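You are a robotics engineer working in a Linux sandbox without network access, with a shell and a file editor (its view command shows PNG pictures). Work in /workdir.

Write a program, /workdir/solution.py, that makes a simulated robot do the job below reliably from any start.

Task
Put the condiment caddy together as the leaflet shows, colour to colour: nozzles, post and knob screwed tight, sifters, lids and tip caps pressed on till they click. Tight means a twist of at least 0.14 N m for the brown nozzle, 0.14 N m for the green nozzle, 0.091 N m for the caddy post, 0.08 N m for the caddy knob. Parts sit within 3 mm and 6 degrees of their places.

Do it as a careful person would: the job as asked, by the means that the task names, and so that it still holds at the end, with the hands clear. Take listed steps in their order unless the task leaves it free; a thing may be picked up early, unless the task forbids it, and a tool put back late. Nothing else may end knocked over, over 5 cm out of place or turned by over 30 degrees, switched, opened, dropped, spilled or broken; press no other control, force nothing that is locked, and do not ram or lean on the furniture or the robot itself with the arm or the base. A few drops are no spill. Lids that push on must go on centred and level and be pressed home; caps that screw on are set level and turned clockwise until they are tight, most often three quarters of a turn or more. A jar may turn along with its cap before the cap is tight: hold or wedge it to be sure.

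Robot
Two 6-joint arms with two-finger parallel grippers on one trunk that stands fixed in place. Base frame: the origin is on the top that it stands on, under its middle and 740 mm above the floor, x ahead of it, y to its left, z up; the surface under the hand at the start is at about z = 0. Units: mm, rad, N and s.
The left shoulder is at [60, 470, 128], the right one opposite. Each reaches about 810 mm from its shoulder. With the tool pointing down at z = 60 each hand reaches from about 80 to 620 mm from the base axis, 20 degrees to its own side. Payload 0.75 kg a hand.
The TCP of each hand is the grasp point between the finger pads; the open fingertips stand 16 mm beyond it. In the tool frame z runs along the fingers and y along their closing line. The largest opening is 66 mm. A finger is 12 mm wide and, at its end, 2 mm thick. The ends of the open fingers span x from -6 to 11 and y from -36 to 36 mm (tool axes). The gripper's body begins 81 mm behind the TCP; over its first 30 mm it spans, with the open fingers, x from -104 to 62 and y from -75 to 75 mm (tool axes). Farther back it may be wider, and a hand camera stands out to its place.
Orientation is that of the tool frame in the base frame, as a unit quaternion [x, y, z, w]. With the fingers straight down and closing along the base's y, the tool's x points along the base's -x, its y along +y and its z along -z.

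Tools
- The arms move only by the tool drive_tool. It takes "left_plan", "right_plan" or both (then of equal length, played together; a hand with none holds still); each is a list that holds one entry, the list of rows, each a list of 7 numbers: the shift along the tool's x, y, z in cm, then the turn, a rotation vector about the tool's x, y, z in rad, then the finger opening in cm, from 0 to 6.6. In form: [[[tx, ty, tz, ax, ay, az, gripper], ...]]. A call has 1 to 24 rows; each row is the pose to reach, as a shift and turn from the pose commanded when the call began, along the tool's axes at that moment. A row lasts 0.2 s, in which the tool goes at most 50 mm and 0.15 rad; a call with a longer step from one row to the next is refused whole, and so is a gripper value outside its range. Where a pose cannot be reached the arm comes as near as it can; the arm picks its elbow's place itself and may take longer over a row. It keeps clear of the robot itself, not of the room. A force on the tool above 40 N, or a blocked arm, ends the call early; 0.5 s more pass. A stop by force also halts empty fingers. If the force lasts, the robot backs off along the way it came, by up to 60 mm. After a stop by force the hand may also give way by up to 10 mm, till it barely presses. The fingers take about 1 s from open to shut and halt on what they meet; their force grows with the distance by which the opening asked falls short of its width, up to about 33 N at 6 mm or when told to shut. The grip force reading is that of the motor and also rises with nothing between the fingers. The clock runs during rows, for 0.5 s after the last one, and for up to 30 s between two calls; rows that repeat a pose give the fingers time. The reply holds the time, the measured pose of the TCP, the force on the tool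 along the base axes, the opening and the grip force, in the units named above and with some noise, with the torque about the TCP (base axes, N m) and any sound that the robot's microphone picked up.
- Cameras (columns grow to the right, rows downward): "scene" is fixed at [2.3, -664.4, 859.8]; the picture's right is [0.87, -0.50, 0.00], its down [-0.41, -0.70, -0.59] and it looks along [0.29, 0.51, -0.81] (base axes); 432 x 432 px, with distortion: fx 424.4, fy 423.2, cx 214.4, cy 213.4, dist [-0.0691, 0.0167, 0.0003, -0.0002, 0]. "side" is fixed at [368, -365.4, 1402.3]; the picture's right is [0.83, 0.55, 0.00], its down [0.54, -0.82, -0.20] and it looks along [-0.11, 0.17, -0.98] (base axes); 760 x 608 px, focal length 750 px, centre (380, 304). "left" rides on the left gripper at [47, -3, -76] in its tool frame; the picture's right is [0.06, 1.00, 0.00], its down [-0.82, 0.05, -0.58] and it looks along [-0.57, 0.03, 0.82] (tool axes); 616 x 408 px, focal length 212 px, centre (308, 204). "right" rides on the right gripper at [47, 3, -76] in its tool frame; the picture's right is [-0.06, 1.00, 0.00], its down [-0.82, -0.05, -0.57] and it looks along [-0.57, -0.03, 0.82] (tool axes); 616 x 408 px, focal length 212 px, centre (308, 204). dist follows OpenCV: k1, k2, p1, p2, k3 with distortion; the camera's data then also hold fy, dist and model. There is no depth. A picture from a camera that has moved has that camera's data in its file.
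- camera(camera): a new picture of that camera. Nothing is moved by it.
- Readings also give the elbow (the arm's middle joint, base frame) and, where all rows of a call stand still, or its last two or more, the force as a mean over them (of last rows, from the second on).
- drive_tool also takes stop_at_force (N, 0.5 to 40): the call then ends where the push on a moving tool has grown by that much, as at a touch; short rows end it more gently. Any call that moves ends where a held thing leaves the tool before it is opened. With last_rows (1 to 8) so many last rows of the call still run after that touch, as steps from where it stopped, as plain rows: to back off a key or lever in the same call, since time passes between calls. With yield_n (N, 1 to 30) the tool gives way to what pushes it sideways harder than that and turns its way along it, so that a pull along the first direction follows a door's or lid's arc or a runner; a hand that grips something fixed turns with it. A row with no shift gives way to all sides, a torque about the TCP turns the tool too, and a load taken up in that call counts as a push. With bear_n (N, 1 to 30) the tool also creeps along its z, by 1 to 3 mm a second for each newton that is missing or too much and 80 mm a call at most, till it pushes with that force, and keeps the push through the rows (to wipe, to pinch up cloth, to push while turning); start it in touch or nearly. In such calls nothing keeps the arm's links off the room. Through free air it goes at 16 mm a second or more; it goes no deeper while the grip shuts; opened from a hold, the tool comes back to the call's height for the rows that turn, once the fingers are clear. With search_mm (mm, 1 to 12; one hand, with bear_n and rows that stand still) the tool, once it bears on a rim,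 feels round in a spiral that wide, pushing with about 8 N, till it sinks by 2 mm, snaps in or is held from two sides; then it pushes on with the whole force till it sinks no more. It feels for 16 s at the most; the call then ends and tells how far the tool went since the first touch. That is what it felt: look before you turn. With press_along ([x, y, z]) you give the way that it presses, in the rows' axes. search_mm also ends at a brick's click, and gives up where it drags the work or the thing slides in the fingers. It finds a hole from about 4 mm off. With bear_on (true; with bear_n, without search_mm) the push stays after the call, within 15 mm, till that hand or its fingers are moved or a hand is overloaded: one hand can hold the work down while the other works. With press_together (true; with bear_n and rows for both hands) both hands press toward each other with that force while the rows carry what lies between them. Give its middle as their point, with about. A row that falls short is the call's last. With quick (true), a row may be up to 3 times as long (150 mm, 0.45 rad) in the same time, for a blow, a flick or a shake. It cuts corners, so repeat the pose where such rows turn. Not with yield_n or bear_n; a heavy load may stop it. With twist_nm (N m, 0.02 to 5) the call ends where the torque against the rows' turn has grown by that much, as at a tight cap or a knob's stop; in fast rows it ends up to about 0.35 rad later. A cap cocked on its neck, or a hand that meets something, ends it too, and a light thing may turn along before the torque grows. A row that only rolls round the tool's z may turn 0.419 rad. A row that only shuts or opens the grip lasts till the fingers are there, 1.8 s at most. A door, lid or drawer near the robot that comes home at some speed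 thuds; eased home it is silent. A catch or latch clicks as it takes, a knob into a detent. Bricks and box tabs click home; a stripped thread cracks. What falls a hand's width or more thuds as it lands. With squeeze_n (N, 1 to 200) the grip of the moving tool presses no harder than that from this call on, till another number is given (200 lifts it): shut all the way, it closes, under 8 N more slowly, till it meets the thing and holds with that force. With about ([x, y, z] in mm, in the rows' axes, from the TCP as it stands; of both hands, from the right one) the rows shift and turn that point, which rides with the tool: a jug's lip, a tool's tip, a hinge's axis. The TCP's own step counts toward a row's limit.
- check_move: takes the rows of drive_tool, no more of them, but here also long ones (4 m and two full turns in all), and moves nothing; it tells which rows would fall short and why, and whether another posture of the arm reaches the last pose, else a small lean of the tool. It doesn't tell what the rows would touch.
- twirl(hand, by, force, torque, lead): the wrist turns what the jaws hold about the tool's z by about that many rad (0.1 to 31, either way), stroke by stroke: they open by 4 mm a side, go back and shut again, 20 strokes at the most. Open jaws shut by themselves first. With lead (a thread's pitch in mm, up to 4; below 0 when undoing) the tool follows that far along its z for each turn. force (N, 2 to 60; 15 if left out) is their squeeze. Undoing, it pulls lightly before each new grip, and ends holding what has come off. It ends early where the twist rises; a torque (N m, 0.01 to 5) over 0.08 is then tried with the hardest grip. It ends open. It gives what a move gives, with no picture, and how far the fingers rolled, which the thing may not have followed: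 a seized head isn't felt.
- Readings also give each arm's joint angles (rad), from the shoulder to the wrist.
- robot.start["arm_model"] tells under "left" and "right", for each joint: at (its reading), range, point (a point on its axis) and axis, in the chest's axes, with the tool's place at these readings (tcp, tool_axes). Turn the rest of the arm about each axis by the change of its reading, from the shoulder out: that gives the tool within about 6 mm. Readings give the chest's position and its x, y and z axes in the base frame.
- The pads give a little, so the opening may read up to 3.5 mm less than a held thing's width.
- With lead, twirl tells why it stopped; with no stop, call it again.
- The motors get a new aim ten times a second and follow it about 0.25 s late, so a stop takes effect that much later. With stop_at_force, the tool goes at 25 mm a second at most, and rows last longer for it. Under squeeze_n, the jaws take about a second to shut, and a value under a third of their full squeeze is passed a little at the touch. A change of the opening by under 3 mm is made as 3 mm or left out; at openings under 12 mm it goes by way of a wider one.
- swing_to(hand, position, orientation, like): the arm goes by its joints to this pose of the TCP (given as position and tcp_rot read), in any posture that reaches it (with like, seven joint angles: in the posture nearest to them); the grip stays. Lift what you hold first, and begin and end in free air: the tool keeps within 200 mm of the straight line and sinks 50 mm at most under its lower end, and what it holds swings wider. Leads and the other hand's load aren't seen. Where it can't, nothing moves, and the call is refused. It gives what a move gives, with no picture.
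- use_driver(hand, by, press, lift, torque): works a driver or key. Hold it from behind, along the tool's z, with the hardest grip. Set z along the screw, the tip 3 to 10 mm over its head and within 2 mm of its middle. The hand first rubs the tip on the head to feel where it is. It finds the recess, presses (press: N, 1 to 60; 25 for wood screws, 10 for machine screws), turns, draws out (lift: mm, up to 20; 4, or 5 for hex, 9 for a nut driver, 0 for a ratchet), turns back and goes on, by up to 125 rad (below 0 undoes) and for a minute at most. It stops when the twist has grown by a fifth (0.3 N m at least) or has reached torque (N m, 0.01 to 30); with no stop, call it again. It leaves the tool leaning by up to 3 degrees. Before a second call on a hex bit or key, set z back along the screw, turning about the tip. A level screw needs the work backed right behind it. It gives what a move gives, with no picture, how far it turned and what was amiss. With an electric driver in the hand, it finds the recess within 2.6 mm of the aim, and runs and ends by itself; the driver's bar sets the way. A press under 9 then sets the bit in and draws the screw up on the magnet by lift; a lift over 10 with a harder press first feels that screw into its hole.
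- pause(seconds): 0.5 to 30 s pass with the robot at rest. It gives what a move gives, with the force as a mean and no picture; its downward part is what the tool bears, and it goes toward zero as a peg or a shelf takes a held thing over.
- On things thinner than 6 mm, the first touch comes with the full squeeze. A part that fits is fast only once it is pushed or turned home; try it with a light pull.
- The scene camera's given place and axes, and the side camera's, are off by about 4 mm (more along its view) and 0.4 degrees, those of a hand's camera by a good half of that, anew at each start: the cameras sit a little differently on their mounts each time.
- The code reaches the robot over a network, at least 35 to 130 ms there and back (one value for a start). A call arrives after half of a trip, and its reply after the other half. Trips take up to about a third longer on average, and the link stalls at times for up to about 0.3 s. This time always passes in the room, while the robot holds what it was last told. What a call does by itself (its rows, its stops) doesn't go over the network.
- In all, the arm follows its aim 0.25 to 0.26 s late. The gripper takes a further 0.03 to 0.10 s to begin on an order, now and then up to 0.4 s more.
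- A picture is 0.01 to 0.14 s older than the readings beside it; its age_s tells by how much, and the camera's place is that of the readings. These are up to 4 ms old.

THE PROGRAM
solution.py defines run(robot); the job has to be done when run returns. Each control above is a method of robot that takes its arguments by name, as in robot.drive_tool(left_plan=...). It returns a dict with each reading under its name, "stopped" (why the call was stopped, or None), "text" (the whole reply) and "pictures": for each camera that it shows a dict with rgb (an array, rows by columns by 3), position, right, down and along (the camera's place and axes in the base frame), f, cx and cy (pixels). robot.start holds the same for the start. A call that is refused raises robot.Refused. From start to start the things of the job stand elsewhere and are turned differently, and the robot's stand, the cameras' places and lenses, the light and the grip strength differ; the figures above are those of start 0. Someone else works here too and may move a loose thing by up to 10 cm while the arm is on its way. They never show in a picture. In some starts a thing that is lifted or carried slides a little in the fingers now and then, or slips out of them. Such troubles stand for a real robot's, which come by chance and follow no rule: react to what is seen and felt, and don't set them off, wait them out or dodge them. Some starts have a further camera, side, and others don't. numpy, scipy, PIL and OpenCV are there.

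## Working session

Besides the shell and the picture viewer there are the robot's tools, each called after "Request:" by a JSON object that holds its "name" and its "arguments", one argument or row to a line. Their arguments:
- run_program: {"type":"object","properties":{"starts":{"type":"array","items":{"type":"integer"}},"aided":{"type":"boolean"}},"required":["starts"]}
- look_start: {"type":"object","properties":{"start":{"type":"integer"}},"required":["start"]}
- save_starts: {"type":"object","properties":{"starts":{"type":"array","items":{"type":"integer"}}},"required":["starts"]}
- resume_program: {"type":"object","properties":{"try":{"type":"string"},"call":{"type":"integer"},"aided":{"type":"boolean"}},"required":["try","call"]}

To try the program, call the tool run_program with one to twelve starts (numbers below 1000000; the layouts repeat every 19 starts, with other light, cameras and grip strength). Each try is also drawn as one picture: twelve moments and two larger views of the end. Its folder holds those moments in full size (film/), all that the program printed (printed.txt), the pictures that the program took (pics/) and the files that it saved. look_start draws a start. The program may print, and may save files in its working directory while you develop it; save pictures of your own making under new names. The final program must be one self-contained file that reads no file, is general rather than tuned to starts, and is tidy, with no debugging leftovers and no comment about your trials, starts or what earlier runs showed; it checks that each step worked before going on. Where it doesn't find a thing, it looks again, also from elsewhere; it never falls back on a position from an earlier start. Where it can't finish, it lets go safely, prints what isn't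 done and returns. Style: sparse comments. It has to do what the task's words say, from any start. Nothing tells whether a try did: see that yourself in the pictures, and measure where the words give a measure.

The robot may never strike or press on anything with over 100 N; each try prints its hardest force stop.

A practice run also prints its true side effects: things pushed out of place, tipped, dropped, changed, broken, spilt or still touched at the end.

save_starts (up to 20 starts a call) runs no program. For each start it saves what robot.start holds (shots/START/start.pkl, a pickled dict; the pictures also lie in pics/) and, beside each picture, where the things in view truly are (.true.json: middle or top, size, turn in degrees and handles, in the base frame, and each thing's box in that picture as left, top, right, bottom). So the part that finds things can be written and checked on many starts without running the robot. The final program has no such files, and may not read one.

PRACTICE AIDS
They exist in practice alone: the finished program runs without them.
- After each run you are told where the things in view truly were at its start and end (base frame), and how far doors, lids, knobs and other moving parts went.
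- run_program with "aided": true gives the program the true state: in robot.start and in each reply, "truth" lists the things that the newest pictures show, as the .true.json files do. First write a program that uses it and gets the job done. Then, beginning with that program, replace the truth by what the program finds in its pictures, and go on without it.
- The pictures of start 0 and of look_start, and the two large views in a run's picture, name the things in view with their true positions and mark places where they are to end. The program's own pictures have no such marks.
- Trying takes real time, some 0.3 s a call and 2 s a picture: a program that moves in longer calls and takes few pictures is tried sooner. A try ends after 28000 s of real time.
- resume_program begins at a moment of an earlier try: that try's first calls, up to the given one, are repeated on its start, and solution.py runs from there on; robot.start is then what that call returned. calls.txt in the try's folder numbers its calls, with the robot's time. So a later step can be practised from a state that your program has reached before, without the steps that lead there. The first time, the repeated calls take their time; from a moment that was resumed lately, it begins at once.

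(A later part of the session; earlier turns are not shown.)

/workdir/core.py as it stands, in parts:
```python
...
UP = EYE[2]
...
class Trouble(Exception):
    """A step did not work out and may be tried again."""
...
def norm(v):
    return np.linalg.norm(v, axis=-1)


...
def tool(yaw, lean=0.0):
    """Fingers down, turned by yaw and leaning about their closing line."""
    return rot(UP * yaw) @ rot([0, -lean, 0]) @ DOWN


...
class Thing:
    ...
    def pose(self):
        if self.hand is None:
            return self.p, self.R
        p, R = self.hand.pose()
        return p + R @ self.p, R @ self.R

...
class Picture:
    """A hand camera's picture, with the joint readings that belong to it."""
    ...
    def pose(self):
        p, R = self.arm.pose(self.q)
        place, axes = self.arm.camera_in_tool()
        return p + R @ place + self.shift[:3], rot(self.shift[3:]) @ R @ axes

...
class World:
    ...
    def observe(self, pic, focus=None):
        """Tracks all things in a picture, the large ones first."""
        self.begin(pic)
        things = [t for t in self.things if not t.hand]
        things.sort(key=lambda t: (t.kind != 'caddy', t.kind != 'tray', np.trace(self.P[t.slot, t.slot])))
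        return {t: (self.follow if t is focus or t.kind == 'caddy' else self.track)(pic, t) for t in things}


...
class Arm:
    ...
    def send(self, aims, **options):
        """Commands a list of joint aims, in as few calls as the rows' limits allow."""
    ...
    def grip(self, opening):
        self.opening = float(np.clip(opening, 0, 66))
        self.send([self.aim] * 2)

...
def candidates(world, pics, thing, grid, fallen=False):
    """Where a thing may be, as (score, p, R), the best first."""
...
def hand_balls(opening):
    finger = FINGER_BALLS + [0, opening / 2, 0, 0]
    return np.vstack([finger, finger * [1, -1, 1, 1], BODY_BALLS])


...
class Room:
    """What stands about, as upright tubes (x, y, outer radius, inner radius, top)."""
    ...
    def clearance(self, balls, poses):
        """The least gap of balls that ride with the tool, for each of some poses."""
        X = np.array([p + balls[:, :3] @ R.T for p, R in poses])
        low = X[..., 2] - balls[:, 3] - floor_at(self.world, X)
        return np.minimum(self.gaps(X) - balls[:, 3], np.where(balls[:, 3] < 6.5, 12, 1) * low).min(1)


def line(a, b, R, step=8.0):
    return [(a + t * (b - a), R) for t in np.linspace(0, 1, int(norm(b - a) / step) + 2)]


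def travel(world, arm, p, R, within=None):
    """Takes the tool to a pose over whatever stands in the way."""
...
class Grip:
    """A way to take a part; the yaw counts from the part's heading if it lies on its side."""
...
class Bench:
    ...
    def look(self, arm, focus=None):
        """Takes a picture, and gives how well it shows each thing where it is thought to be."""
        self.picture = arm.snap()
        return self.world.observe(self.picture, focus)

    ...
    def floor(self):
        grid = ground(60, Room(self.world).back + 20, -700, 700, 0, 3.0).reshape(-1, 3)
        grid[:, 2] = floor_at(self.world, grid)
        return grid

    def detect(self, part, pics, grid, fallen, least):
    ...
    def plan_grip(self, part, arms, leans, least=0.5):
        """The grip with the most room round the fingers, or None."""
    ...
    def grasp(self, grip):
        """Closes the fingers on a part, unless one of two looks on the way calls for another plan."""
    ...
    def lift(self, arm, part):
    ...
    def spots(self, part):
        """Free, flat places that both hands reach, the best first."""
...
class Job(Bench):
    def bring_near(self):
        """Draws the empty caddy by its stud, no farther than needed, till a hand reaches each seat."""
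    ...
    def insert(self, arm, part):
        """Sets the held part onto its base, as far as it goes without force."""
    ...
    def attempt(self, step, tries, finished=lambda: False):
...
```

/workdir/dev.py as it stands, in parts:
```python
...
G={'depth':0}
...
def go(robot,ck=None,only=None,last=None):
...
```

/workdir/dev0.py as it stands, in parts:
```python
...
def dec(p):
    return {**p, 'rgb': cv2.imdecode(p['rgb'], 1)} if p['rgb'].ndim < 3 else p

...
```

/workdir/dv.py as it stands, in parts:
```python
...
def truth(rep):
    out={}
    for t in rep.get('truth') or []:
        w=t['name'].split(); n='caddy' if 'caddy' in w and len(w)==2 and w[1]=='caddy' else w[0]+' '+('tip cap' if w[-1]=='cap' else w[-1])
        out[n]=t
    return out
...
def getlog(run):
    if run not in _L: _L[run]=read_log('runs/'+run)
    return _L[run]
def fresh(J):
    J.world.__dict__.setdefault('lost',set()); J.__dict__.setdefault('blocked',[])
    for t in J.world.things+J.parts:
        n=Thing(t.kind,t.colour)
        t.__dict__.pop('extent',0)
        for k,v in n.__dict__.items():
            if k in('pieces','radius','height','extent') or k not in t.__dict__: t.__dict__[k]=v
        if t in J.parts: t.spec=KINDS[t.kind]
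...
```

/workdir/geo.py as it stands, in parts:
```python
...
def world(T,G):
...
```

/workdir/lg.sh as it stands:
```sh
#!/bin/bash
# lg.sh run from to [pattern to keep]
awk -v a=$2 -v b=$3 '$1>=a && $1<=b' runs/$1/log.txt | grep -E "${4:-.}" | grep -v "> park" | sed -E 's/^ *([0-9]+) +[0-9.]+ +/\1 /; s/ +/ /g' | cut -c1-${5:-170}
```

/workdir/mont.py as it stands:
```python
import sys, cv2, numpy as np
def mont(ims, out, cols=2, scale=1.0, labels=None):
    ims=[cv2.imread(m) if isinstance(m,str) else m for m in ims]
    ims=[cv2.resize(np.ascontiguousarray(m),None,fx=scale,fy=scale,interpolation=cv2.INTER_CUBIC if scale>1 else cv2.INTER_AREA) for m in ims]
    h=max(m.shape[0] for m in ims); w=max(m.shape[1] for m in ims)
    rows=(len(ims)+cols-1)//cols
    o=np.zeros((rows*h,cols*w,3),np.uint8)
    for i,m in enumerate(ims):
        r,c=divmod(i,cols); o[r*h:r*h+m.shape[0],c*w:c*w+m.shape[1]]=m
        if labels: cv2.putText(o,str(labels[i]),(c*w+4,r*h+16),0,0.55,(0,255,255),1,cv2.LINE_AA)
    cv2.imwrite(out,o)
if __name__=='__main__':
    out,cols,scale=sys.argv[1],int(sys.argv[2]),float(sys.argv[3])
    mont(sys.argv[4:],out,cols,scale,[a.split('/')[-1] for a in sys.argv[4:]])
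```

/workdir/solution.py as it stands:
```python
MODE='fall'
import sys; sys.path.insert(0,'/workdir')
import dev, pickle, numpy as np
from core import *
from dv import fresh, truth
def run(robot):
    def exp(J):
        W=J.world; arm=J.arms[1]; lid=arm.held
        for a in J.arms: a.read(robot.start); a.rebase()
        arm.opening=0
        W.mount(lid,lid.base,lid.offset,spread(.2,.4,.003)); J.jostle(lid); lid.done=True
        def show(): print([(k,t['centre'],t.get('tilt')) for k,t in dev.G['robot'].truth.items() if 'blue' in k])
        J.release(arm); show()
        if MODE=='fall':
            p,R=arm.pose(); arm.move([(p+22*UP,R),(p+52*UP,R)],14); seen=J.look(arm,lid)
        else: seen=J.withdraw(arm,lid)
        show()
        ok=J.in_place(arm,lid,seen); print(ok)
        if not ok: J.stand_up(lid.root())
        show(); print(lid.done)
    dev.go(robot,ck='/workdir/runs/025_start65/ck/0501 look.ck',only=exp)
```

Request:
{"name": "resume_program", "arguments": {
  "try": "025_start65",
  "call": 513,
  "aided": true
}}

```text
start 65: the program ran to its end; ended at 664 s after 41 calls; force stops 0; side effects: none; picture: runs/029_start65/film.png
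truly, at the start (base frame, mm): condiment caddy middle [339.0, -145.0, 16.0], turned -91.0 degrees; blue salt shaker middle [424.0, 240.0, 38.0], turned -102.0 degrees; grey pepper shaker middle [424.0, -380.0, 38.0], turned -78.0 degrees; brown soy sauce cruet middle [424.0, -450.0, 59.0], turned -114.0 degrees; red chilli shaker middle [425.0, 164.0, 38.0], turned -6.0 degrees; yellow garlic shaker middle [350.0, -520.0, 38.0], turned -78.0 degrees; green vinegar cruet middle [415.0, 37.0, 59.0], turned -114.0 degrees; blue sifter middle [276.0, -380.0, 11.0], turned 90.0 degrees; blue shaker lid middle [276.0, 100.0, 14.0], turned 90.0 degrees; grey sifter middle [276.0, 170.0, 11.0], turned 90.0 degrees; grey shaker lid middle [350.0, -310.0, 14.0], turned 90.0 degrees; brown nozzle middle [276.0, 30.0, 22.0], turned 90.0 degrees; brown tip cap middle [276.0, -450.0, 17.0], turned 90.0 degrees; red sifter middle [350.0, -450.0, 11.0], turned 90.0 degrees; red shaker lid middle [276.0, -310.0, 14.0], turned 90.0 degrees; yellow sifter middle [350.0, 100.0, 11.0], turned 90.0 degrees
truly, at the end (base frame, mm): condiment caddy middle [339.0, -145.0, 16.0], turned -91.0 degrees; blue salt shaker middle [315.0, -138.0, 50.0], turned -178.0 degrees; grey pepper shaker middle [286.0, -175.0, 50.0], turned -17.0 degrees; brown soy sauce cruet middle [424.0, -450.0, 59.0], turned -114.0 degrees; red chilli shaker middle [339.0, -205.0, 50.0], turned 10.0 degrees; yellow garlic shaker middle [340.0, -85.0, 50.0], turned -80.0 degrees; green vinegar cruet middle [415.0, 37.0, 59.0], turned -114.0 degrees; blue sifter middle [330.0, -163.0, 42.0], turned 21.0 degrees; blue shaker lid middle [333.0, -169.0, 40.0], turned -12.0 degrees; grey shaker lid middle [286.0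, -175.0, 87.0], turned 135.0 degrees; brown nozzle middle [276.0, 30.0, 22.0], turned 90.0 degrees; brown tip cap middle [276.0, -450.0, 17.0], turned 90.0 degrees; red shaker lid middle [339.0, -205.0, 87.0], turned 119.0 degrees; yellow shaker lid middle [340.0, -85.0, 87.0], turned 61.0 degrees; green nozzle middle [350.0, -380.0, 22.0], turned 90.0 degrees; green tip cap middle [349.0, 51.0, 13.0], turned -19.0 degrees
[('blue shaker', [286.0, -113.0, 51.0], 3), ('blue sifter', [285.0, -111.0, 82.0], 3), ('blue lid', [285.0, -111.0, 89.0], 3)]
[('blue shaker', [315.0, -138.0, 50.0], 106), ('blue sifter', [330.0, -163.0, 42.0], 106), ('blue lid', [333.0, -169.0, 40.0], 106)]
False
Setback: the blue shaker is not seen in its ring.
Setback: no hand can get at the blue shaker.
Setback: no hand can get at the blue shaker.
Setback: no hand can get at the blue shaker.
[('blue shaker', [315.0, -138.0, 50.0], 106), ('blue sifter', [330.0, -163.0, 42.0], 106), ('blue lid', [333.0, -169.0, 40.0], 106)]
False
cpu 11
```

```bash
cd /workdir; ./lg.sh 029_start65 500 560 "> |= |TROUBLE|RECAP" 130 | head -30; ls runs/029_start65/ov | tr '\n' ' '; python3 - <<'E'
import cv2,glob
from mont import mont
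F=sorted(glob.glob('runs/029_start65/ov/*.jpg'))[:7]
mont([cv2.imread(f)[0:520,300:940] for f in F[:6]],'v/m.png',3,0.75,[f[-8:] for f in F])
E
```

```text
505 > in_place right blue lid 
509 = in_place False
509 > stand_up blue shaker
509 === install blue shaker
509 > search blue shaker
515 > detect blue shaker [,,] .. True 0.45
515 = detect False
521 > detect blue shaker [,,] .. True 0.45
521 = detect True
521 > good_grip blue shaker
521 > recover
524 === install blue shaker
524 > search blue shaker
530 > detect blue shaker [,,] .. True 0.45
530 = detect True
530 > good_grip blue shaker
530 > recover
533 === install blue shaker
533 > search blue shaker
539 > detect blue shaker [,,] .. True 0.45
539 = detect True
539 > good_grip blue shaker
539 > recover
0505.jpg 0507.jpg 0509.jpg 0511.jpg 0513.jpg 0515.jpg 0517.jpg 0519.jpg 0521.jpg 0526.jpg 0528.jpg 0530.jpg 0535.jpg 0537.jpg 0539.jpg 
```

View /workdir/v/m.png

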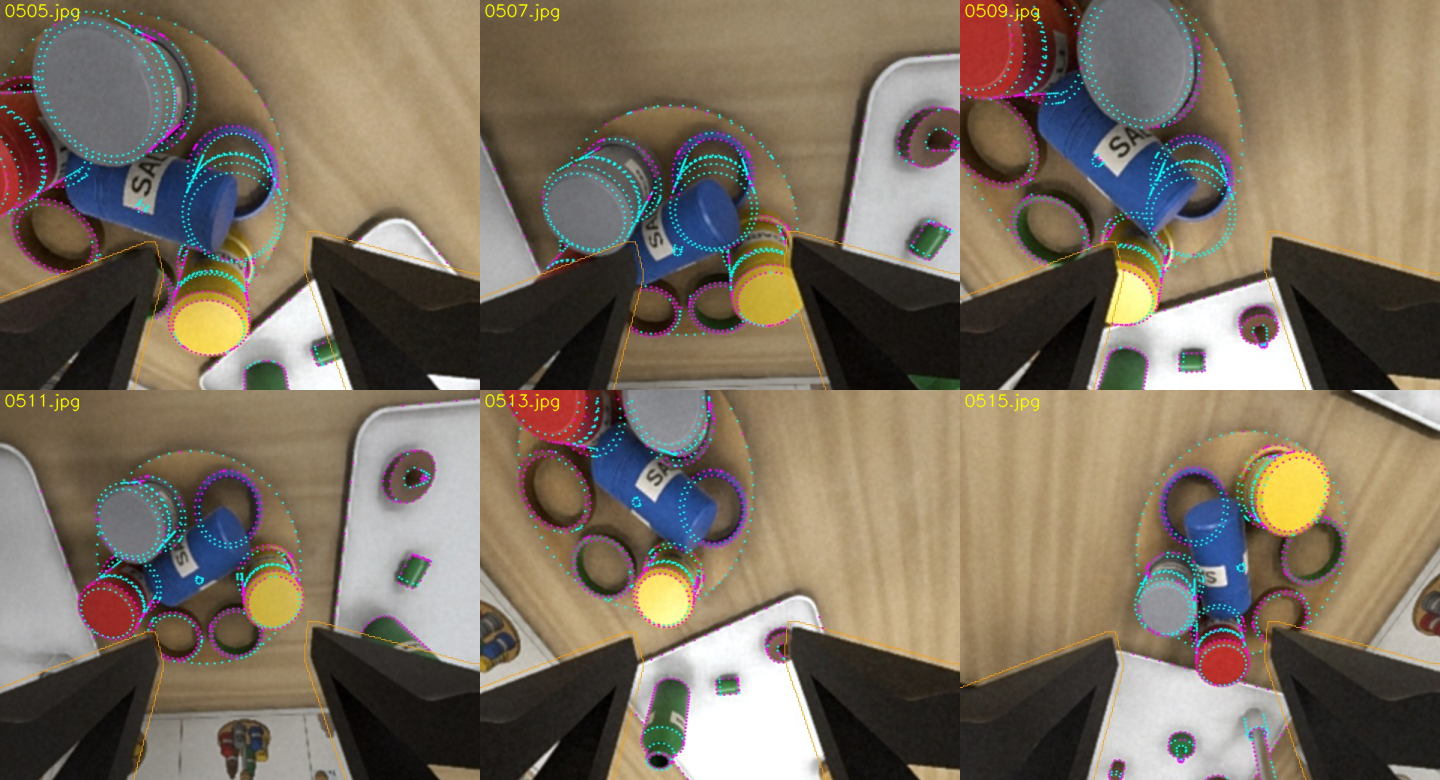

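```bash
cd /workdir; cat > t36.py <<'E'
from dv import *
import pickle,time
run='029_start65'
L=getlog(run)
def load(ns):
    pics=[]
    J=pickle.load(open(f'runs/{run}/ck/{ns[-1]:04d} look.ck','rb'))
    for n in ns:
        K=pickle.load(open(f'runs/{run}/ck/{n:04d} look.ck','rb')); e=L[n-501]; side=e[1]['camera']; arm=J.arms[side=='right']; a=K.arms[side=='right']
        arm.q,arm.width=a.q,a.width
        pic=Picture(arm,dec(e[2]['pictures'][side])); pic.q=a.q; J.world.observe(pic); pics.append(pic)
    return J,pics
for ns in ((511,513,515),(517,519,521),(526,528,530)):
    J,pics=load(ns); b=[t for t in J.parts if t.name=='blue shaker'][0]; g=J.floor(); g=g[norm(g-J.caddy.p)<220]
    c=candidates(J.world,pics,b,g,True); print(ns,b.height,[(round(s,2),(p+R[:,2]*34).round(),R[:,2].round(2)) for s,p,R in c[:3]])
    if J.detect(b,pics,g,True,.3):
        for pic in pics: print(round(J.world.observe(pic)[b] or 0,2),(b.p+34*b.R[:,2]).round(1),b.R[:,2].round(2),end=' | ')
        print()
        room=Room(J.world,[b])
        for along in (-30,-20,-10,0,15):
            o=[]
            for lean in (0,.3,-.3):
                for yaw in (0,np.pi):
                    gr=Grip(J.arms[1],b,yaw,lean,8); p,R=gr.pose(); p=p+along*b.R[:,2]
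                    o.append(round(room.clearance(hand_balls(gr.opening),line(p,p-40*R[:,2],R)).min(),1))
            print(along,*o)
E
OMP_NUM_THREADS=1 python3 t36.py
```

```text
(511, 513, 515) 81.3 [(np.float64(0.44), array([ 315., -142.,   53.]), array([ 0.5 , -0.87,  0.  ])), (np.float64(0.44), array([ 303., -124.,   50.]), array([0., 0., 1.])), (np.float64(0.44), array([ 318., -151.,   53.]), array([-0.5 ,  0.87,  0.  ]))]
0.44 [ 315.2 -142.3   50.4] [ 0.5  -0.87 -0.06] | 0.45 [ 315.2 -142.2   49.7] [ 0.5  -0.87 -0.06] | 0.46 [ 315.1 -142.2   50.2] [ 0.5  -0.86 -0.07] | 
-30 -18.3 -19.1 -22.3 -19.5 -24.2 -22.4
-20 -18.7 -18.1 -21.0 -22.7 -24.8 -25.1
-10 -23.0 -19.8 -19.9 -23.3 -22.0 -18.6
0 -21.8 -22.8 -22.7 -22.6 -22.4 -21.2
15 -21.0 -22.8 -25.0 -18.5 -13.6 -21.5
(517, 519, 521) 81.3 [(np.float64(0.48), array([ 312., -139.,   53.]), array([ 0.5 , -0.87,  0.  ])), (np.float64(0.43), array([ 318., -148.,   53.]), array([-0.5 ,  0.87,  0.  ])), (np.float64(0.37), array([ 306., -124.,   50.]), array([0., 0., 1.]))]
0.54 [ 312.4 -138.1   49.7] [ 0.5  -0.87 -0.02] | 0.45 [ 312.4 -137.9   49.6] [ 0.49 -0.87 -0.04] | 0.49 [ 312.4 -137.8   49.6] [ 0.5  -0.87 -0.05] | 
-30 -19.2 -20.8 -23.2 -17.1 -21.1 -19.4
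-20 -19.5 -19.7 -23.6 -23.4 -25.6 -25.0
-10 -21.9 -20.0 -17.4 -23.9 -23.0 -22.5
0 -21.8 -22.6 -22.7 -22.2 -23.3 -20.1
15 -21.8 -22.6 -22.9 -21.9 -18.8 -23.1
(526, 528, 530) 81.3 [(np.float64(0.49), array([ 315., -142.,   53.]), array([ 0.5 , -0.87,  0.  ])), (np.float64(0.44), array([ 303., -124.,   50.]), array([0., 0., 1.])), (np.float64(0.4), array([ 315., -142.,   53.]), array([-0.5 ,  0.87,  0.  ]))]
0.58 [ 313.4 -137.8   46.9] [ 0.48 -0.87 -0.14] | 0.54 [ 313.3 -137.6   47.1] [ 0.48 -0.86 -0.16] | 0.63 [ 313.3 -137.7   47.1] [ 0.48 -0.86 -0.16] | 
-30 -19.5 -22.0 -23.4 -17.1 -20.6 -21.4
-20 -19.4 -21.1 -24.8 -22.9 -27.0 -26.8
-10 -22.5 -21.6 -18.3 -26.4 -22.4 -22.7
0 -23.5 -24.1 -21.8 -21.9 -23.7 -19.6
15 -26.5 -23.8 -22.0 -24.0 -19.2 -26.2
```

```bash
cd /workdir; cat > t37.py <<'E'
import sys,os; sys.path.insert(0,'/workdir')
import dev, numpy as np
from core import *
PLAN={'10':['yellow shaker','yellow sifter','yellow lid'],'12':['green cruet','green nozzle'],'13':['post','knob'],'14':['brown cruet','red shaker']}
def run(robot):
    def exp(J):
        for name in PLAN[os.getcwd().split('start')[-1]]:
            part=[t for t in J.parts if t.name==name][0]
            def drop():
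                J.bring_near()
                g=J.plan_grip(part,J.arms,[0]); J.grasp(g); arm=g.arm; J.lift(arm,part)
                spot=J.spots(part)[0]; out=spot-arm.shoulder; yaw=np.arctan2(out[1],out[0])
                lean=0 if part.height<30 else 0.8
                travel(J.world,arm,spot+(part.spec.grip+(70 if lean==0 else 30))*UP,tool(yaw,lean))
                arm.grip(60); arm.send([arm.aim]*8); print('dropped',name,arm.sounds[-1:],[(t['centre'],t.get('tilt')) for k,t in dev.G['robot'].truth.items() if k==name])
                raise Trouble('dropped')
            J.attempt(drop,1)
            J.attempt(partial(J.install,part),3,lambda:part.done)
            if not part.done: print('FAILED',name)
        J.attempt(J.review,1)
    dev.go(robot,only=exp)
E
cp t37.py solution.py
```

```text
(no output)
```

Request:
{"name": "run_program", "arguments": {
  "starts": [10,12,13,14],
  "aided": true
}}

```text
start 10: the program ran to its end; ended at 233 s after 175 calls; force stops 0; side effects: none; picture: runs/030_start10/film.png
truly, at the start (base frame, mm): condiment caddy middle [292.0, 7.0, 16.0], turned -82.0 degrees; blue salt shaker middle [424.0, 390.0, 38.0], turned -102.0 degrees; grey pepper shaker middle [421.0, -217.0, 38.0], turned 0.0 degrees; brown soy sauce cruet middle [424.0, -300.0, 59.0], turned -114.0 degrees; red chilli shaker middle [396.0, 320.0, 38.0], turned -3.0 degrees; yellow garlic shaker middle [350.0, -370.0, 38.0], turned -78.0 degrees; green vinegar cruet middle [420.0, 185.0, 59.0], turned 136.0 degrees; blue sifter middle [276.0, -230.0, 11.0], turned 90.0 degrees; blue shaker lid middle [276.0, 250.0, 14.0], turned 90.0 degrees; grey sifter middle [276.0, 320.0, 11.0], turned 90.0 degrees; grey shaker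 lid middle [362.0, -151.0, 14.0], turned 24.0 degrees; brown nozzle middle [297.0, 167.0, 22.0], turned 103.0 degrees; brown tip cap middle [281.0, -284.0, 13.0], turned -82.0 degrees; red sifter middle [350.0, -300.0, 11.0], turned 90.0 degrees; red shaker lid middle [276.0, -160.0, 14.0], turned 90.0 degrees; yellow sifter middle [350.0, 250.0, 11.0], turned 90.0 degrees
truly, at the end (base frame, mm): condiment caddy middle [292.0, 7.0, 16.0], turned -82.0 degrees; blue salt shaker middle [424.0, 390.0, 38.0], turned -102.0 degrees; grey pepper shaker middle [421.0, -217.0, 38.0], turned 0.0 degrees; brown soy sauce cruet middle [424.0, -300.0, 59.0], turned -114.0 degrees; red chilli shaker middle [396.0, 320.0, 38.0], turned -3.0 degrees; yellow garlic shaker middle [284.0, 67.0, 50.0], turned -78.0 degrees; green vinegar cruet middle [420.0, 185.0, 59.0], turned 136.0 degrees; blue sifter middle [276.0, -230.0, 11.0], turned 90.0 degrees; blue shaker lid middle [276.0, 250.0, 14.0], turned 90.0 degrees; grey sifter middle [276.0, 320.0, 11.0], turned 90.0 degrees; grey shaker lid middle [362.0, -151.0, 14.0], turned 24.0 degrees; brown nozzle middle [297.0, 167.0, 22.0], turned 103.0 degrees; brown tip cap middle [281.0, -284.0, 13.0], turned -82.0 degrees; red sifter middle [350.0, -300.0, 11.0], turned 90.0 degrees; red shaker lid middle [276.0, -160.0, 14.0], turned 90.0 degrees; yellow sifter middle [284.0, 67.0, 81.0], turned 12.0 degrees
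missing after survey []
Setback: no clear way for the right arm.
yellow shaker seated; calls 47-73 t 101 off [-0.6 -0.2  0.1]
dropped yellow sifter [] [([121.0, 70.0, 7.0], 0)]
Setback: dropped.
yellow sifter seated; calls 87-122 t 165 off [0.1 0.  0.2]
dropped yellow lid ['heard: snap'] []
Setback: dropped.
yellow lid seated; calls 137-173 t 230 off [0.  0.  0.1]
cpu 19

start 12: the program ran to its end; ended at 212 s after 162 calls; force stops 0; side effects: none; picture: runs/030_start12/film.png
truly, at the start (base frame, mm): condiment caddy middle [341.0, -147.0, 16.0], turned -91.0 degrees; blue salt shaker middle [424.0, 240.0, 38.0], turned -102.0 degrees; grey pepper shaker middle [424.0, -380.0, 38.0], turned -78.0 degrees; brown soy sauce cruet middle [424.0, -450.0, 59.0], turned -114.0 degrees; red chilli shaker middle [386.0, 167.0, 38.0], turned -171.0 degrees; yellow garlic shaker middle [350.0, -520.0, 38.0], turned -78.0 degrees; green vinegar cruet middle [424.0, 100.0, 59.0], turned -66.0 degrees; blue sifter middle [279.0, -415.0, 11.0], turned -28.0 degrees; blue shaker lid middle [269.0, 83.0, 14.0], turned 179.0 degrees; grey sifter middle [295.0, 171.0, 11.0], turned -20.0 degrees; grey shaker lid middle [350.0, -310.0, 14.0], turned 90.0 degrees; brown nozzle middle [290.0, 28.0, 22.0], turned 104.0 degrees; brown tip cap middle [428.0, -279.0, 13.0], turned -178.0 degrees; red sifter middle [350.0, -450.0, 11.0], turned 90.0 degrees; red shaker lid middle [276.0, -310.0, 14.0], turned 90.0 degrees; yellow sifter middle [350.0, 100.0, 11.0], turned 90.0 degrees
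truly, at the end (base frame, mm): condiment caddy middle [340.0, -148.0, 16.0], turned -91.0 degrees; blue salt shaker middle [424.0, 240.0, 38.0], turned -102.0 degrees; grey pepper shaker middle [424.0, -380.0, 38.0], turned -78.0 degrees; brown soy sauce cruet middle [424.0, -450.0, 59.0], turned -114.0 degrees; red chilli shaker middle [386.0, 167.0, 38.0], turned -171.0 degrees; yellow garlic shaker middle [350.0, -520.0, 38.0], turned -78.0 degrees; green vinegar cruet middle [393.0, -119.0, 71.0], turned -141.0 degrees; blue sifter middle [279.0, -415.0, 11.0], turned -28.0 degrees; blue shaker lid middle [269.0, 83.0, 14.0], turned 179.0 degrees; grey sifter middle [295.0, 171.0, 11.0], turned -20.0 degrees; grey shaker lid middle [350.0, -310.0, 14.0], turned 90.0 degrees; brown nozzle middle [290.0, 28.0, 22.0], turned 104.0 degrees; brown tip cap middle [428.0, -279.0, 13.0], turned -178.0 degrees; red sifter middle [350.0, -450.0, 11.0], turned 90.0 degrees; red shaker lid middle [276.0, -310.0, 14.0], turned 90.0 degrees; yellow sifter middle [350.0, 100.0, 11.0], turned 90.0 degrees
missing after survey []
Setback: no clear way for the left arm.
green cruet seated; calls 47-74 t 102 off [-1.3 -0.2  0. ]
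Setback: no clear way for the right arm.
green nozzle seated; calls 99-160 t 207 off [-0.1  0.   0.3]
cpu 18

start 13: the program ran to its end; ended at 254 s after 172 calls; force stops 0; side effects: none; picture: runs/030_start13/film.png
truly, at the start (base frame, mm): condiment caddy middle [373.0, -148.0, 16.0], turned -90.0 degrees; blue salt shaker middle [424.0, 240.0, 38.0], turned -102.0 degrees; grey pepper shaker middle [424.0, -380.0, 38.0], turned -78.0 degrees; brown soy sauce cruet middle [431.0, -458.0, 59.0], turned 112.0 degrees; red chilli shaker middle [415.0, 169.0, 38.0], turned -113.0 degrees; yellow garlic shaker middle [350.0, -520.0, 38.0], turned -78.0 degrees; green vinegar cruet middle [424.0, 100.0, 59.0], turned -66.0 degrees; blue sifter middle [276.0, -380.0, 11.0], turned 90.0 degrees; blue shaker lid middle [291.0, 107.0, 14.0], turned 84.0 degrees; grey sifter middle [347.0, 20.0, 11.0], turned -89.0 degrees; grey shaker lid middle [350.0, -310.0, 14.0], turned 90.0 degrees; brown nozzle middle [322.0, 168.0, 22.0], turned 15.0 degrees; brown tip cap middle [255.0, -423.0, 13.0], turned -96.0 degrees; red sifter middle [350.0, -450.0, 11.0], turned 90.0 degrees; red shaker lid middle [276.0, -310.0, 14.0], turned 90.0 degrees; yellow sifter middle [350.0, 100.0, 11.0], turned 90.0 degrees
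truly, at the end (base frame, mm): condiment caddy middle [373.0, -148.0, 16.0], turned -90.0 degrees; blue salt shaker middle [424.0, 240.0, 38.0], turned -102.0 degrees; grey pepper shaker middle [424.0, -380.0, 38.0], turned -78.0 degrees; brown soy sauce cruet middle [431.0, -458.0, 59.0], turned 112.0 degrees; red chilli shaker middle [415.0, 169.0, 38.0], turned -113.0 degrees; yellow garlic shaker middle [350.0, -520.0, 38.0], turned -78.0 degrees; green vinegar cruet middle [424.0, 100.0, 59.0], turned -66.0 degrees; blue sifter middle [276.0, -380.0, 11.0], turned 90.0 degrees; blue shaker lid middle [291.0, 107.0, 14.0], turned 84.0 degrees; grey sifter middle [347.0, 20.0, 11.0], turned -89.0 degrees; grey shaker lid middle [350.0, -310.0, 14.0], turned 90.0 degrees; brown nozzle middle [322.0, 168.0, 22.0], turned 15.0 degrees; brown tip cap middle [255.0, -423.0, 14.0], turned -2.0 degrees; red sifter middle [350.0, -450.0, 11.0], turned 90.0 degrees; red shaker lid middle [276.0, -310.0, 14.0], turned 90.0 degrees; yellow sifter middle [350.0, 100.0, 11.0], turned 90.0 degrees
missing after survey []
dropped post [] []
Setback: dropped.
Setback: no hand can get at the post.
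Setback: no hand can get at the post.
Setback: no hand can get at the post.
FAILED post
Setback: no clear way for the left arm.
Setback: the seat of the knob is out of reach.
Setback: the seat of the knob is out of reach.
Setback: the seat of the knob is out of reach.
FAILED knob
cpu 39

start 14: the program ran to its end; ended at 170 s after 133 calls; force stops 0; side effects: none; picture: runs/030_start14/film.png
truly, at the start (base frame, mm): condiment caddy middle [290.0, 73.0, 16.0], turned -87.0 degrees; blue salt shaker middle [374.0, 440.0, 38.0], turned -102.0 degrees; grey pepper shaker middle [363.0, -176.0, 38.0], turned -128.0 degrees; brown soy sauce cruet middle [374.0, -250.0, 59.0], turned -114.0 degrees; red chilli shaker middle [300.0, 370.0, 38.0], turned -78.0 degrees; yellow garlic shaker middle [300.0, -320.0, 38.0], turned -78.0 degrees; green vinegar cruet middle [378.0, 346.0, 59.0], turned -154.0 degrees; blue sifter middle [226.0, -180.0, 11.0], turned 90.0 degrees; blue shaker lid middle [226.0, 300.0, 14.0], turned 90.0 degrees; grey sifter middle [226.0, 370.0, 11.0], turned 90.0 degrees; grey shaker lid middle [300.0, -110.0, 14.0], turned 90.0 degrees; brown nozzle middle [299.0, 274.0, 22.0], turned -15.0 degrees; brown tip cap middle [226.0, -250.0, 17.0], turned 90.0 degrees; red sifter middle [300.0, -250.0, 11.0], turned 90.0 degrees; red shaker lid middle [226.0, -110.0, 14.0], turned 90.0 degrees; yellow sifter middle [368.0, 229.0, 11.0], turned -101.0 degrees
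truly, at the end (base frame, mm): condiment caddy middle [290.0, 73.0, 16.0], turned -87.0 degrees; blue salt shaker middle [374.0, 440.0, 38.0], turned -102.0 degrees; grey pepper shaker middle [363.0, -176.0, 38.0], turned -128.0 degrees; brown soy sauce cruet middle [344.0, 45.0, 71.0], turned -114.0 degrees; red chilli shaker middle [294.0, 12.0, 50.0], turned -63.0 degrees; yellow garlic shaker middle [300.0, -320.0, 38.0], turned -78.0 degrees; green vinegar cruet middle [378.0, 346.0, 59.0], turned -154.0 degrees; blue sifter middle [226.0, -180.0, 11.0], turned 90.0 degrees; blue shaker lid middle [226.0, 300.0, 14.0], turned 90.0 degrees; grey sifter middle [226.0, 370.0, 11.0], turned 90.0 degrees; grey shaker lid middle [300.0, -110.0, 14.0], turned 90.0 degrees; brown nozzle middle [299.0, 274.0, 22.0], turned -15.0 degrees; brown tip cap middle [226.0, -250.0, 17.0], turned 90.0 degrees; red sifter middle [300.0, -250.0, 11.0], turned 90.0 degrees; red shaker lid middle [226.0, -110.0, 14.0], turned 90.0 degrees; yellow sifter middle [368.0, 229.0, 11.0], turned -101.0 degrees
missing after survey []
Setback: no clear way for the right arm.
brown cruet seated; calls 49-78 t 108 off [ 0.4 -0.7  0. ]
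Setback: no clear way for the left arm.
red shaker seated; calls 106-131 t 167 off [ 0.7 -1.   0. ]
cpu 17
```

```bash
cd /workdir; ./lg.sh 030_start13 20 70 "> |= |TROUBLE|RECAP" 130 | head -24; python3 - <<'E'
import cv2,glob
from mont import mont
F=sorted(glob.glob('runs/030_start13/ov/*.jpg')); F=[f for f in F if int(f[-8:-4])>30]
mont([cv2.imread(f)[0:620,200:1040] for f in F[:9]],'v/m.png',3,0.58,[f[-8:] for f in F])
E
```

```text
22 > detect green cruet [,,,,] .. False 0.58
22 = detect True
22 > detect brown cruet [,,,,] .. False 0.58
22 = detect True
22 > detect yellow shaker [,,,,] .. False 0.58
22 = detect True
22 > detect red shaker [,,,,] .. False 0.58
22 = detect True
22 > detect grey shaker [,,,,] .. False 0.58
22 = detect True
22 > detect blue shaker [,,,,] .. False 0.58
22 = detect True
22 > detect green nozzle [,,,,] .. False 0.58
22 = detect True
22 > detect brown nozzle [,,,,] .. False 0.58
22 = detect True
22 > detect knob [,,,,] .. False 0.58
22 = detect True
22 > detect yellow sifter [,,,,] .. False 0.58
22 = detect True
22 > detect red sifter [,,,,] .. False 0.58
22 = detect True
22 > detect grey sifter [,,,,] .. False 0.58
22 = detect True
```

View /workdir/v/m.png

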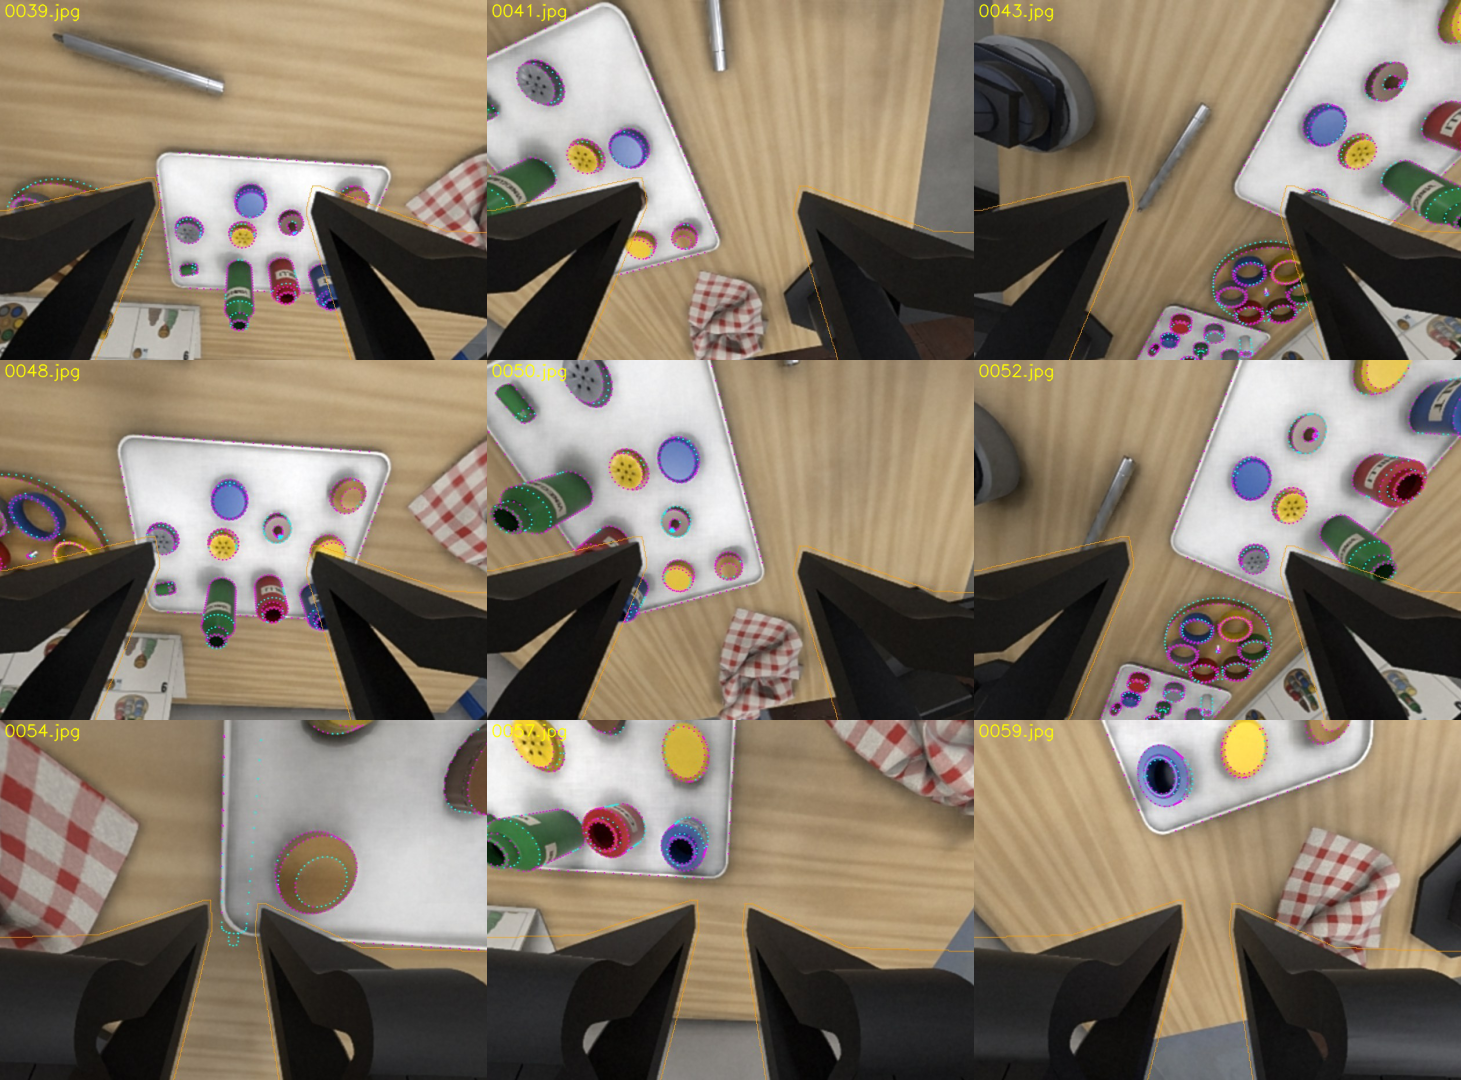

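```bash
cd /workdir; cat >> dv.py <<'E'
def loadpics(run,ns,first=0):
    L=getlog(run); pics=[]
    J=pickle.load(open(f'runs/{run}/ck/{ns[-1]:04d} look.ck','rb')); fresh(J)
    for n in ns:
        K=pickle.load(open(f'runs/{run}/ck/{n:04d} look.ck','rb')); e=L[n-first]; side=e[1]['camera']; arm=J.arms[side=='right']; a=K.arms[side=='right']
        arm.q,arm.width=a.q,a.width
        pic=Picture(arm,dec(e[2]['pictures'][side])); pic.q=a.q; J.world.observe(pic); pics.append(pic)
    return J,pics
E
cat > t38.py <<'E'
from dv import *
for run,ns in (('030_start13',(39,41,43)),('030_start13',(48,50,52)),('025_start65',(963,965,967)),('025_start21',(977,979,981)),('025_start21',(885,887,889)),('025_start21',(996,998,1000))):
    t=time.time(); J,pics=loadpics(run,ns); b=[t for t in J.parts if t.name=='post'][0]; g=J.floor(); c0=np.mean([p.pose()[0] for p in pics],0)*[1,1,0]; g=g[norm(g-c0)<230]
    c=candidates(J.world,pics,b,g,True); print(run,ns,c0.round(),round(time.time()-t))
    for s,p,R in c[:4]: print('    ',round(s,2),(p+R[:,2]*83).round(),R[:,2].round(2))
E
OMP_NUM_THREADS=1 python3 t38.py
```

```text
030_start13 (39, 41, 43) [150.  81.   0.] 6
     0.54 [240. 194.  12.] [0. 1. 0.]
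     0.48 [322. -13.  12.] [-1.  0.  0.]
     0.47 [234. 112.  12.] [0. 1. 0.]
     0.46 [234. 104.  12.] [0. 1. 0.]
030_start13 (48, 50, 52) [227. 111.   0.] 7
     0.48 [312. 275.  12.] [-1.  0.  0.]
     0.48 [326. 275.  12.] [1. 0. 0.]
     0.46 [316. 260.  12.] [-1.  0.  0.]
     0.44 [234. 173.  87.] [0. 0. 1.]
025_start65 (963, 965, 967) [142.   8.   0.] 4
     0.59 [206.  11.   8.] [1. 0. 0.]
     0.55 [234. 196.  12.] [0. 1. 0.]
     0.54 [198.  14.   8.] [1. 0. 0.]
     0.51 [316.  -7.  12.] [-1.  0.  0.]
025_start21 (977, 979, 981) [155. -35.   0.] 5
     0.56 [380.  -4.  12.] [1. 0. 0.]
     0.52 [372.  -4.  12.] [1. 0. 0.]
     0.5 [330.  -7.  12.] [1. 0. 0.]
     0.48 [370.  -7.  12.] [-1.  0.  0.]
025_start21 (885, 887, 889) [127.  32.   0.] 4
     0.68 [138.  32.  83.] [0. 0. 1.]
     0.56 [243. 200.  12.] [0. 1. 0.]
     0.51 [246. 208.  12.] [0. 1. 0.]
     0.48 [243. 190.  12.] [0. 1. 0.]
025_start21 (996, 998, 1000) [ 436. -146.    0.] 5
     0.56 [498.  -4.   8.] [-0. -1.  0.]
     0.54 [ 501. -248.    8.] [0. 1. 0.]
     0.54 [ 501. -156.    8.] [-0. -1.  0.]
     0.53 [498.   8.   8.] [0. 1. 0.]
```

```bash
cd /workdir && ls && wc -l src/*.py core.py && cat build.sh && cat dev.py
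```

```text
G.pkl
P0.pkl
P1.pkl
T0.pkl
__pycache__
build.sh
col.pkl
common.py
core.py
crop.py
dev.py
dev0.py
dj.py
dv.py
ed.py
ex.py
exp008.py
geo.py
kin.py
lg.sh
mont.py
moved.py
moves.pkl
pics
runs
shots
solution.py
src
src_v1
src_v2
start0
t1.py
t10.py
t11.py
t12.py
t13.py
t14.py
t15.py
t16.py
t17.py
t18.py
t19.py
t2.py
t20.py
t21.py
t22.py
t23.py
t24.py
t25.py
t26.py
t27.py
t28.py
t29.py
t3.py
t30.py
t31.py
t32.py
t33.py
t34.py
t35.py
t36.py
t37.py
t38.py
t4.py
t5.py
t6.py
t7.py
t8.py
t9.py
tw.py
v
   294 src/a_base.py
   328 src/b_vision.py
   206 src/c_arm.py
   228 src/d_find.py
   114 src/e_plan.py
   406 src/f_bench.py
   389 src/g_job.py
  1965 core.py
  3930 total
#!/bin/bash
cd /workdir; cat src/[a-z]_*.py > core.py
# development harness: logs and checkpoints round core
import sys, os, pickle, time, traceback, functools
sys.path.insert(0,'/workdir')
import numpy as np, cv2
import core
from core import *
from dv import overlay, truth
from dev0 import Log
class Count(Log):
    def __init__(s,robot):
        s.truth={}; super().__init__(robot); s.n=0
    def _put(s,name,kw,rep):
        s.__dict__['n']=s.__dict__.get('n',-1)+1; s.truth.update(truth(rep)); s.t=rep.get('t',s.__dict__.get('t',0)); super()._put(name,kw,rep)
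G={'depth':0}
def log(*a):
    G['f'].write(f"{G['robot'].n:4d} {G['robot'].t:6.1f} "+'  '*G['depth']+' '.join(str(x) for x in a)+'\n'); G['f'].flush()
def save(J,name):
    r=J.arms[0].robot; pic=J.__dict__.pop('picture',None); reps=[a.reply for a in J.arms]
    for a in J.arms: a.robot=None; a.reply={k:v for k,v in a.reply.items() if k!='pictures'}
    os.makedirs('ck',exist_ok=True); pickle.dump(J,open(f'ck/{r.n:04d} {name}.ck','wb'))
    for a,rep in zip(J.arms,reps): a.robot=r; a.reply=rep
    J.picture=pic
def extra(rep):
    return [l for l in rep['text'].split('\n') if l and not l.startswith(('left_','right_','chest','t:','left joints','right joints','truth'))]
def brief(x):
    if isinstance(x,Thing): return x.name
    if isinstance(x,Arm): return x.side
    if isinstance(x,Grip): return f'Grip({x.arm.side},{x.part.name},yaw {x.yaw:.2f},lean {x.lean:.2f},open {x.opening})'
    if isinstance(x,np.ndarray): return str(x.round(1)) if x.size<8 else '..'
    if isinstance(x,(float,np.floating)): return f'{x:.2f}'
    if isinstance(x,(list,tuple)): return '['+','.join(brief(y) for y in x[:5])+']'
    if isinstance(x,(int,bool,np.bool_,str)): return str(x)
    return ''
def trace(cls,name):
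    f=getattr(cls,name)
    def g(self,*a,**k):
        log('>',name,*[brief(x) for x in a]); G['depth']+=1
        try: r=f(self,*a,**k)
        except Trouble as e: log('TROUBLE',e); raise
        finally: G['depth']-=1
        if brief(r): log('=',name,brief(r))
        return r
    setattr(cls,name,g)
def hook():
    for n in 'search detect good_grip grasp lift lower withdraw set_down'.split(): trace(Bench,n)
    for n in 'review stand_up in_place check_caddy insert bear_on click regrip tighten screw screw_nozzle recover put_away'.split(): trace(Job,n)
    send=Arm.send
    def send2(a,aims,**k):
        r=send(a,aims,**k); p,R=a.pose(); h=a.held
        log(a.side[0],len(aims),p.round(1),'tilt',np.degrees(R[:2,2]).round(1),'q6 %.2f'%a.q[5],'F',a.force.round(1),'T',a.twist,'w',a.width,k or '',*extra(a.reply)); return r
    Arm.send=send2
    look=Bench.look
    def look2(J,arm,focus=None):
        snap=arm.snap; 
        def s2():
            pic=snap(); del arm.snap; save(J,'look'); return pic
        arm.snap=s2
        Q=look(J,arm,focus); log('LOOK',{t.name:round(float(q),2) for t,q in Q.items() if q is not None and t.kind!='tray'})
        os.makedirs('ov',exist_ok=True); cv2.imwrite(f"ov/{G['robot'].n:04d}.jpg",overlay(J.world,J.picture,2),[1,88]); return Q
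    Bench.look=look2
    track=World.track
    def track2(W,pic,t,*a):
        p0,R0=t.p,t.R; q=track(W,pic,t,*a)
        if a and norm(t.p-p0)>0: log('RECAPTURED',t.name,q,p0.round(1),'->',t.p.round(1))
        if t.hand and t.pieces: log('in hand',t.name,q and round(float(q),2),p0.round(1),'->',t.p.round(1),'axis',np.degrees(R0[:2,2]).round(1),'->',np.degrees(t.R[:2,2]).round(1))
        return q
    World.track=track2
    install=Job.install
    def install2(J,part):
        save(J,'install '+part.name); log('=== install',part.name); n=G['robot'].n
        install(J,part)
        s=f'{part.name} seated; calls {n}-{G["robot"].n} t {G["robot"].t:.0f} off {(part.p-part.seat()).round(1)}'; log(s); print(s)
    Job.install=install2
    survey=Bench.survey
    def survey2(J):
        survey(J); save(J,'survey'); T=G['robot'].truth
        log('errors',[np.degrees(a.errors[:6]).round(1) for a in J.arms])
        for t in J.world.things: log(t.name,t.middle().round(1),t.R[:,2].round(2),T.get(t.name,{}).get('centre',''))
        print('missing after survey',[t.name for t in J.parts if t not in J.world.things])
    Bench.survey=survey2
def go(robot,ck=None,only=None,last=None):
    robot=Count(robot); G['robot']=robot; G['f']=open('log.txt','w'); hook()
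    try:
        if ck is None and only is None: return core.run(robot)
        if ck:
            J=pickle.load(open(ck,'rb')); robot.n=int(os.path.basename(ck)[:4])
            for a in J.arms: a.robot=robot
            import dv; dv.fresh(J)
        else:
            J=Job(robot); J.survey()
        if callable(only): return only(J)
        for part in J.parts:
            if not part.done and (only is None or part.name in only or part.kind in only) and (part.base is J.caddy or part.base.done): J.attempt(partial(J.install,part),3,lambda:part.done)
        J.finish()
    except Exception: traceback.print_exc(file=sys.stdout)
    finally: print('cpu',round(time.process_time()))
```

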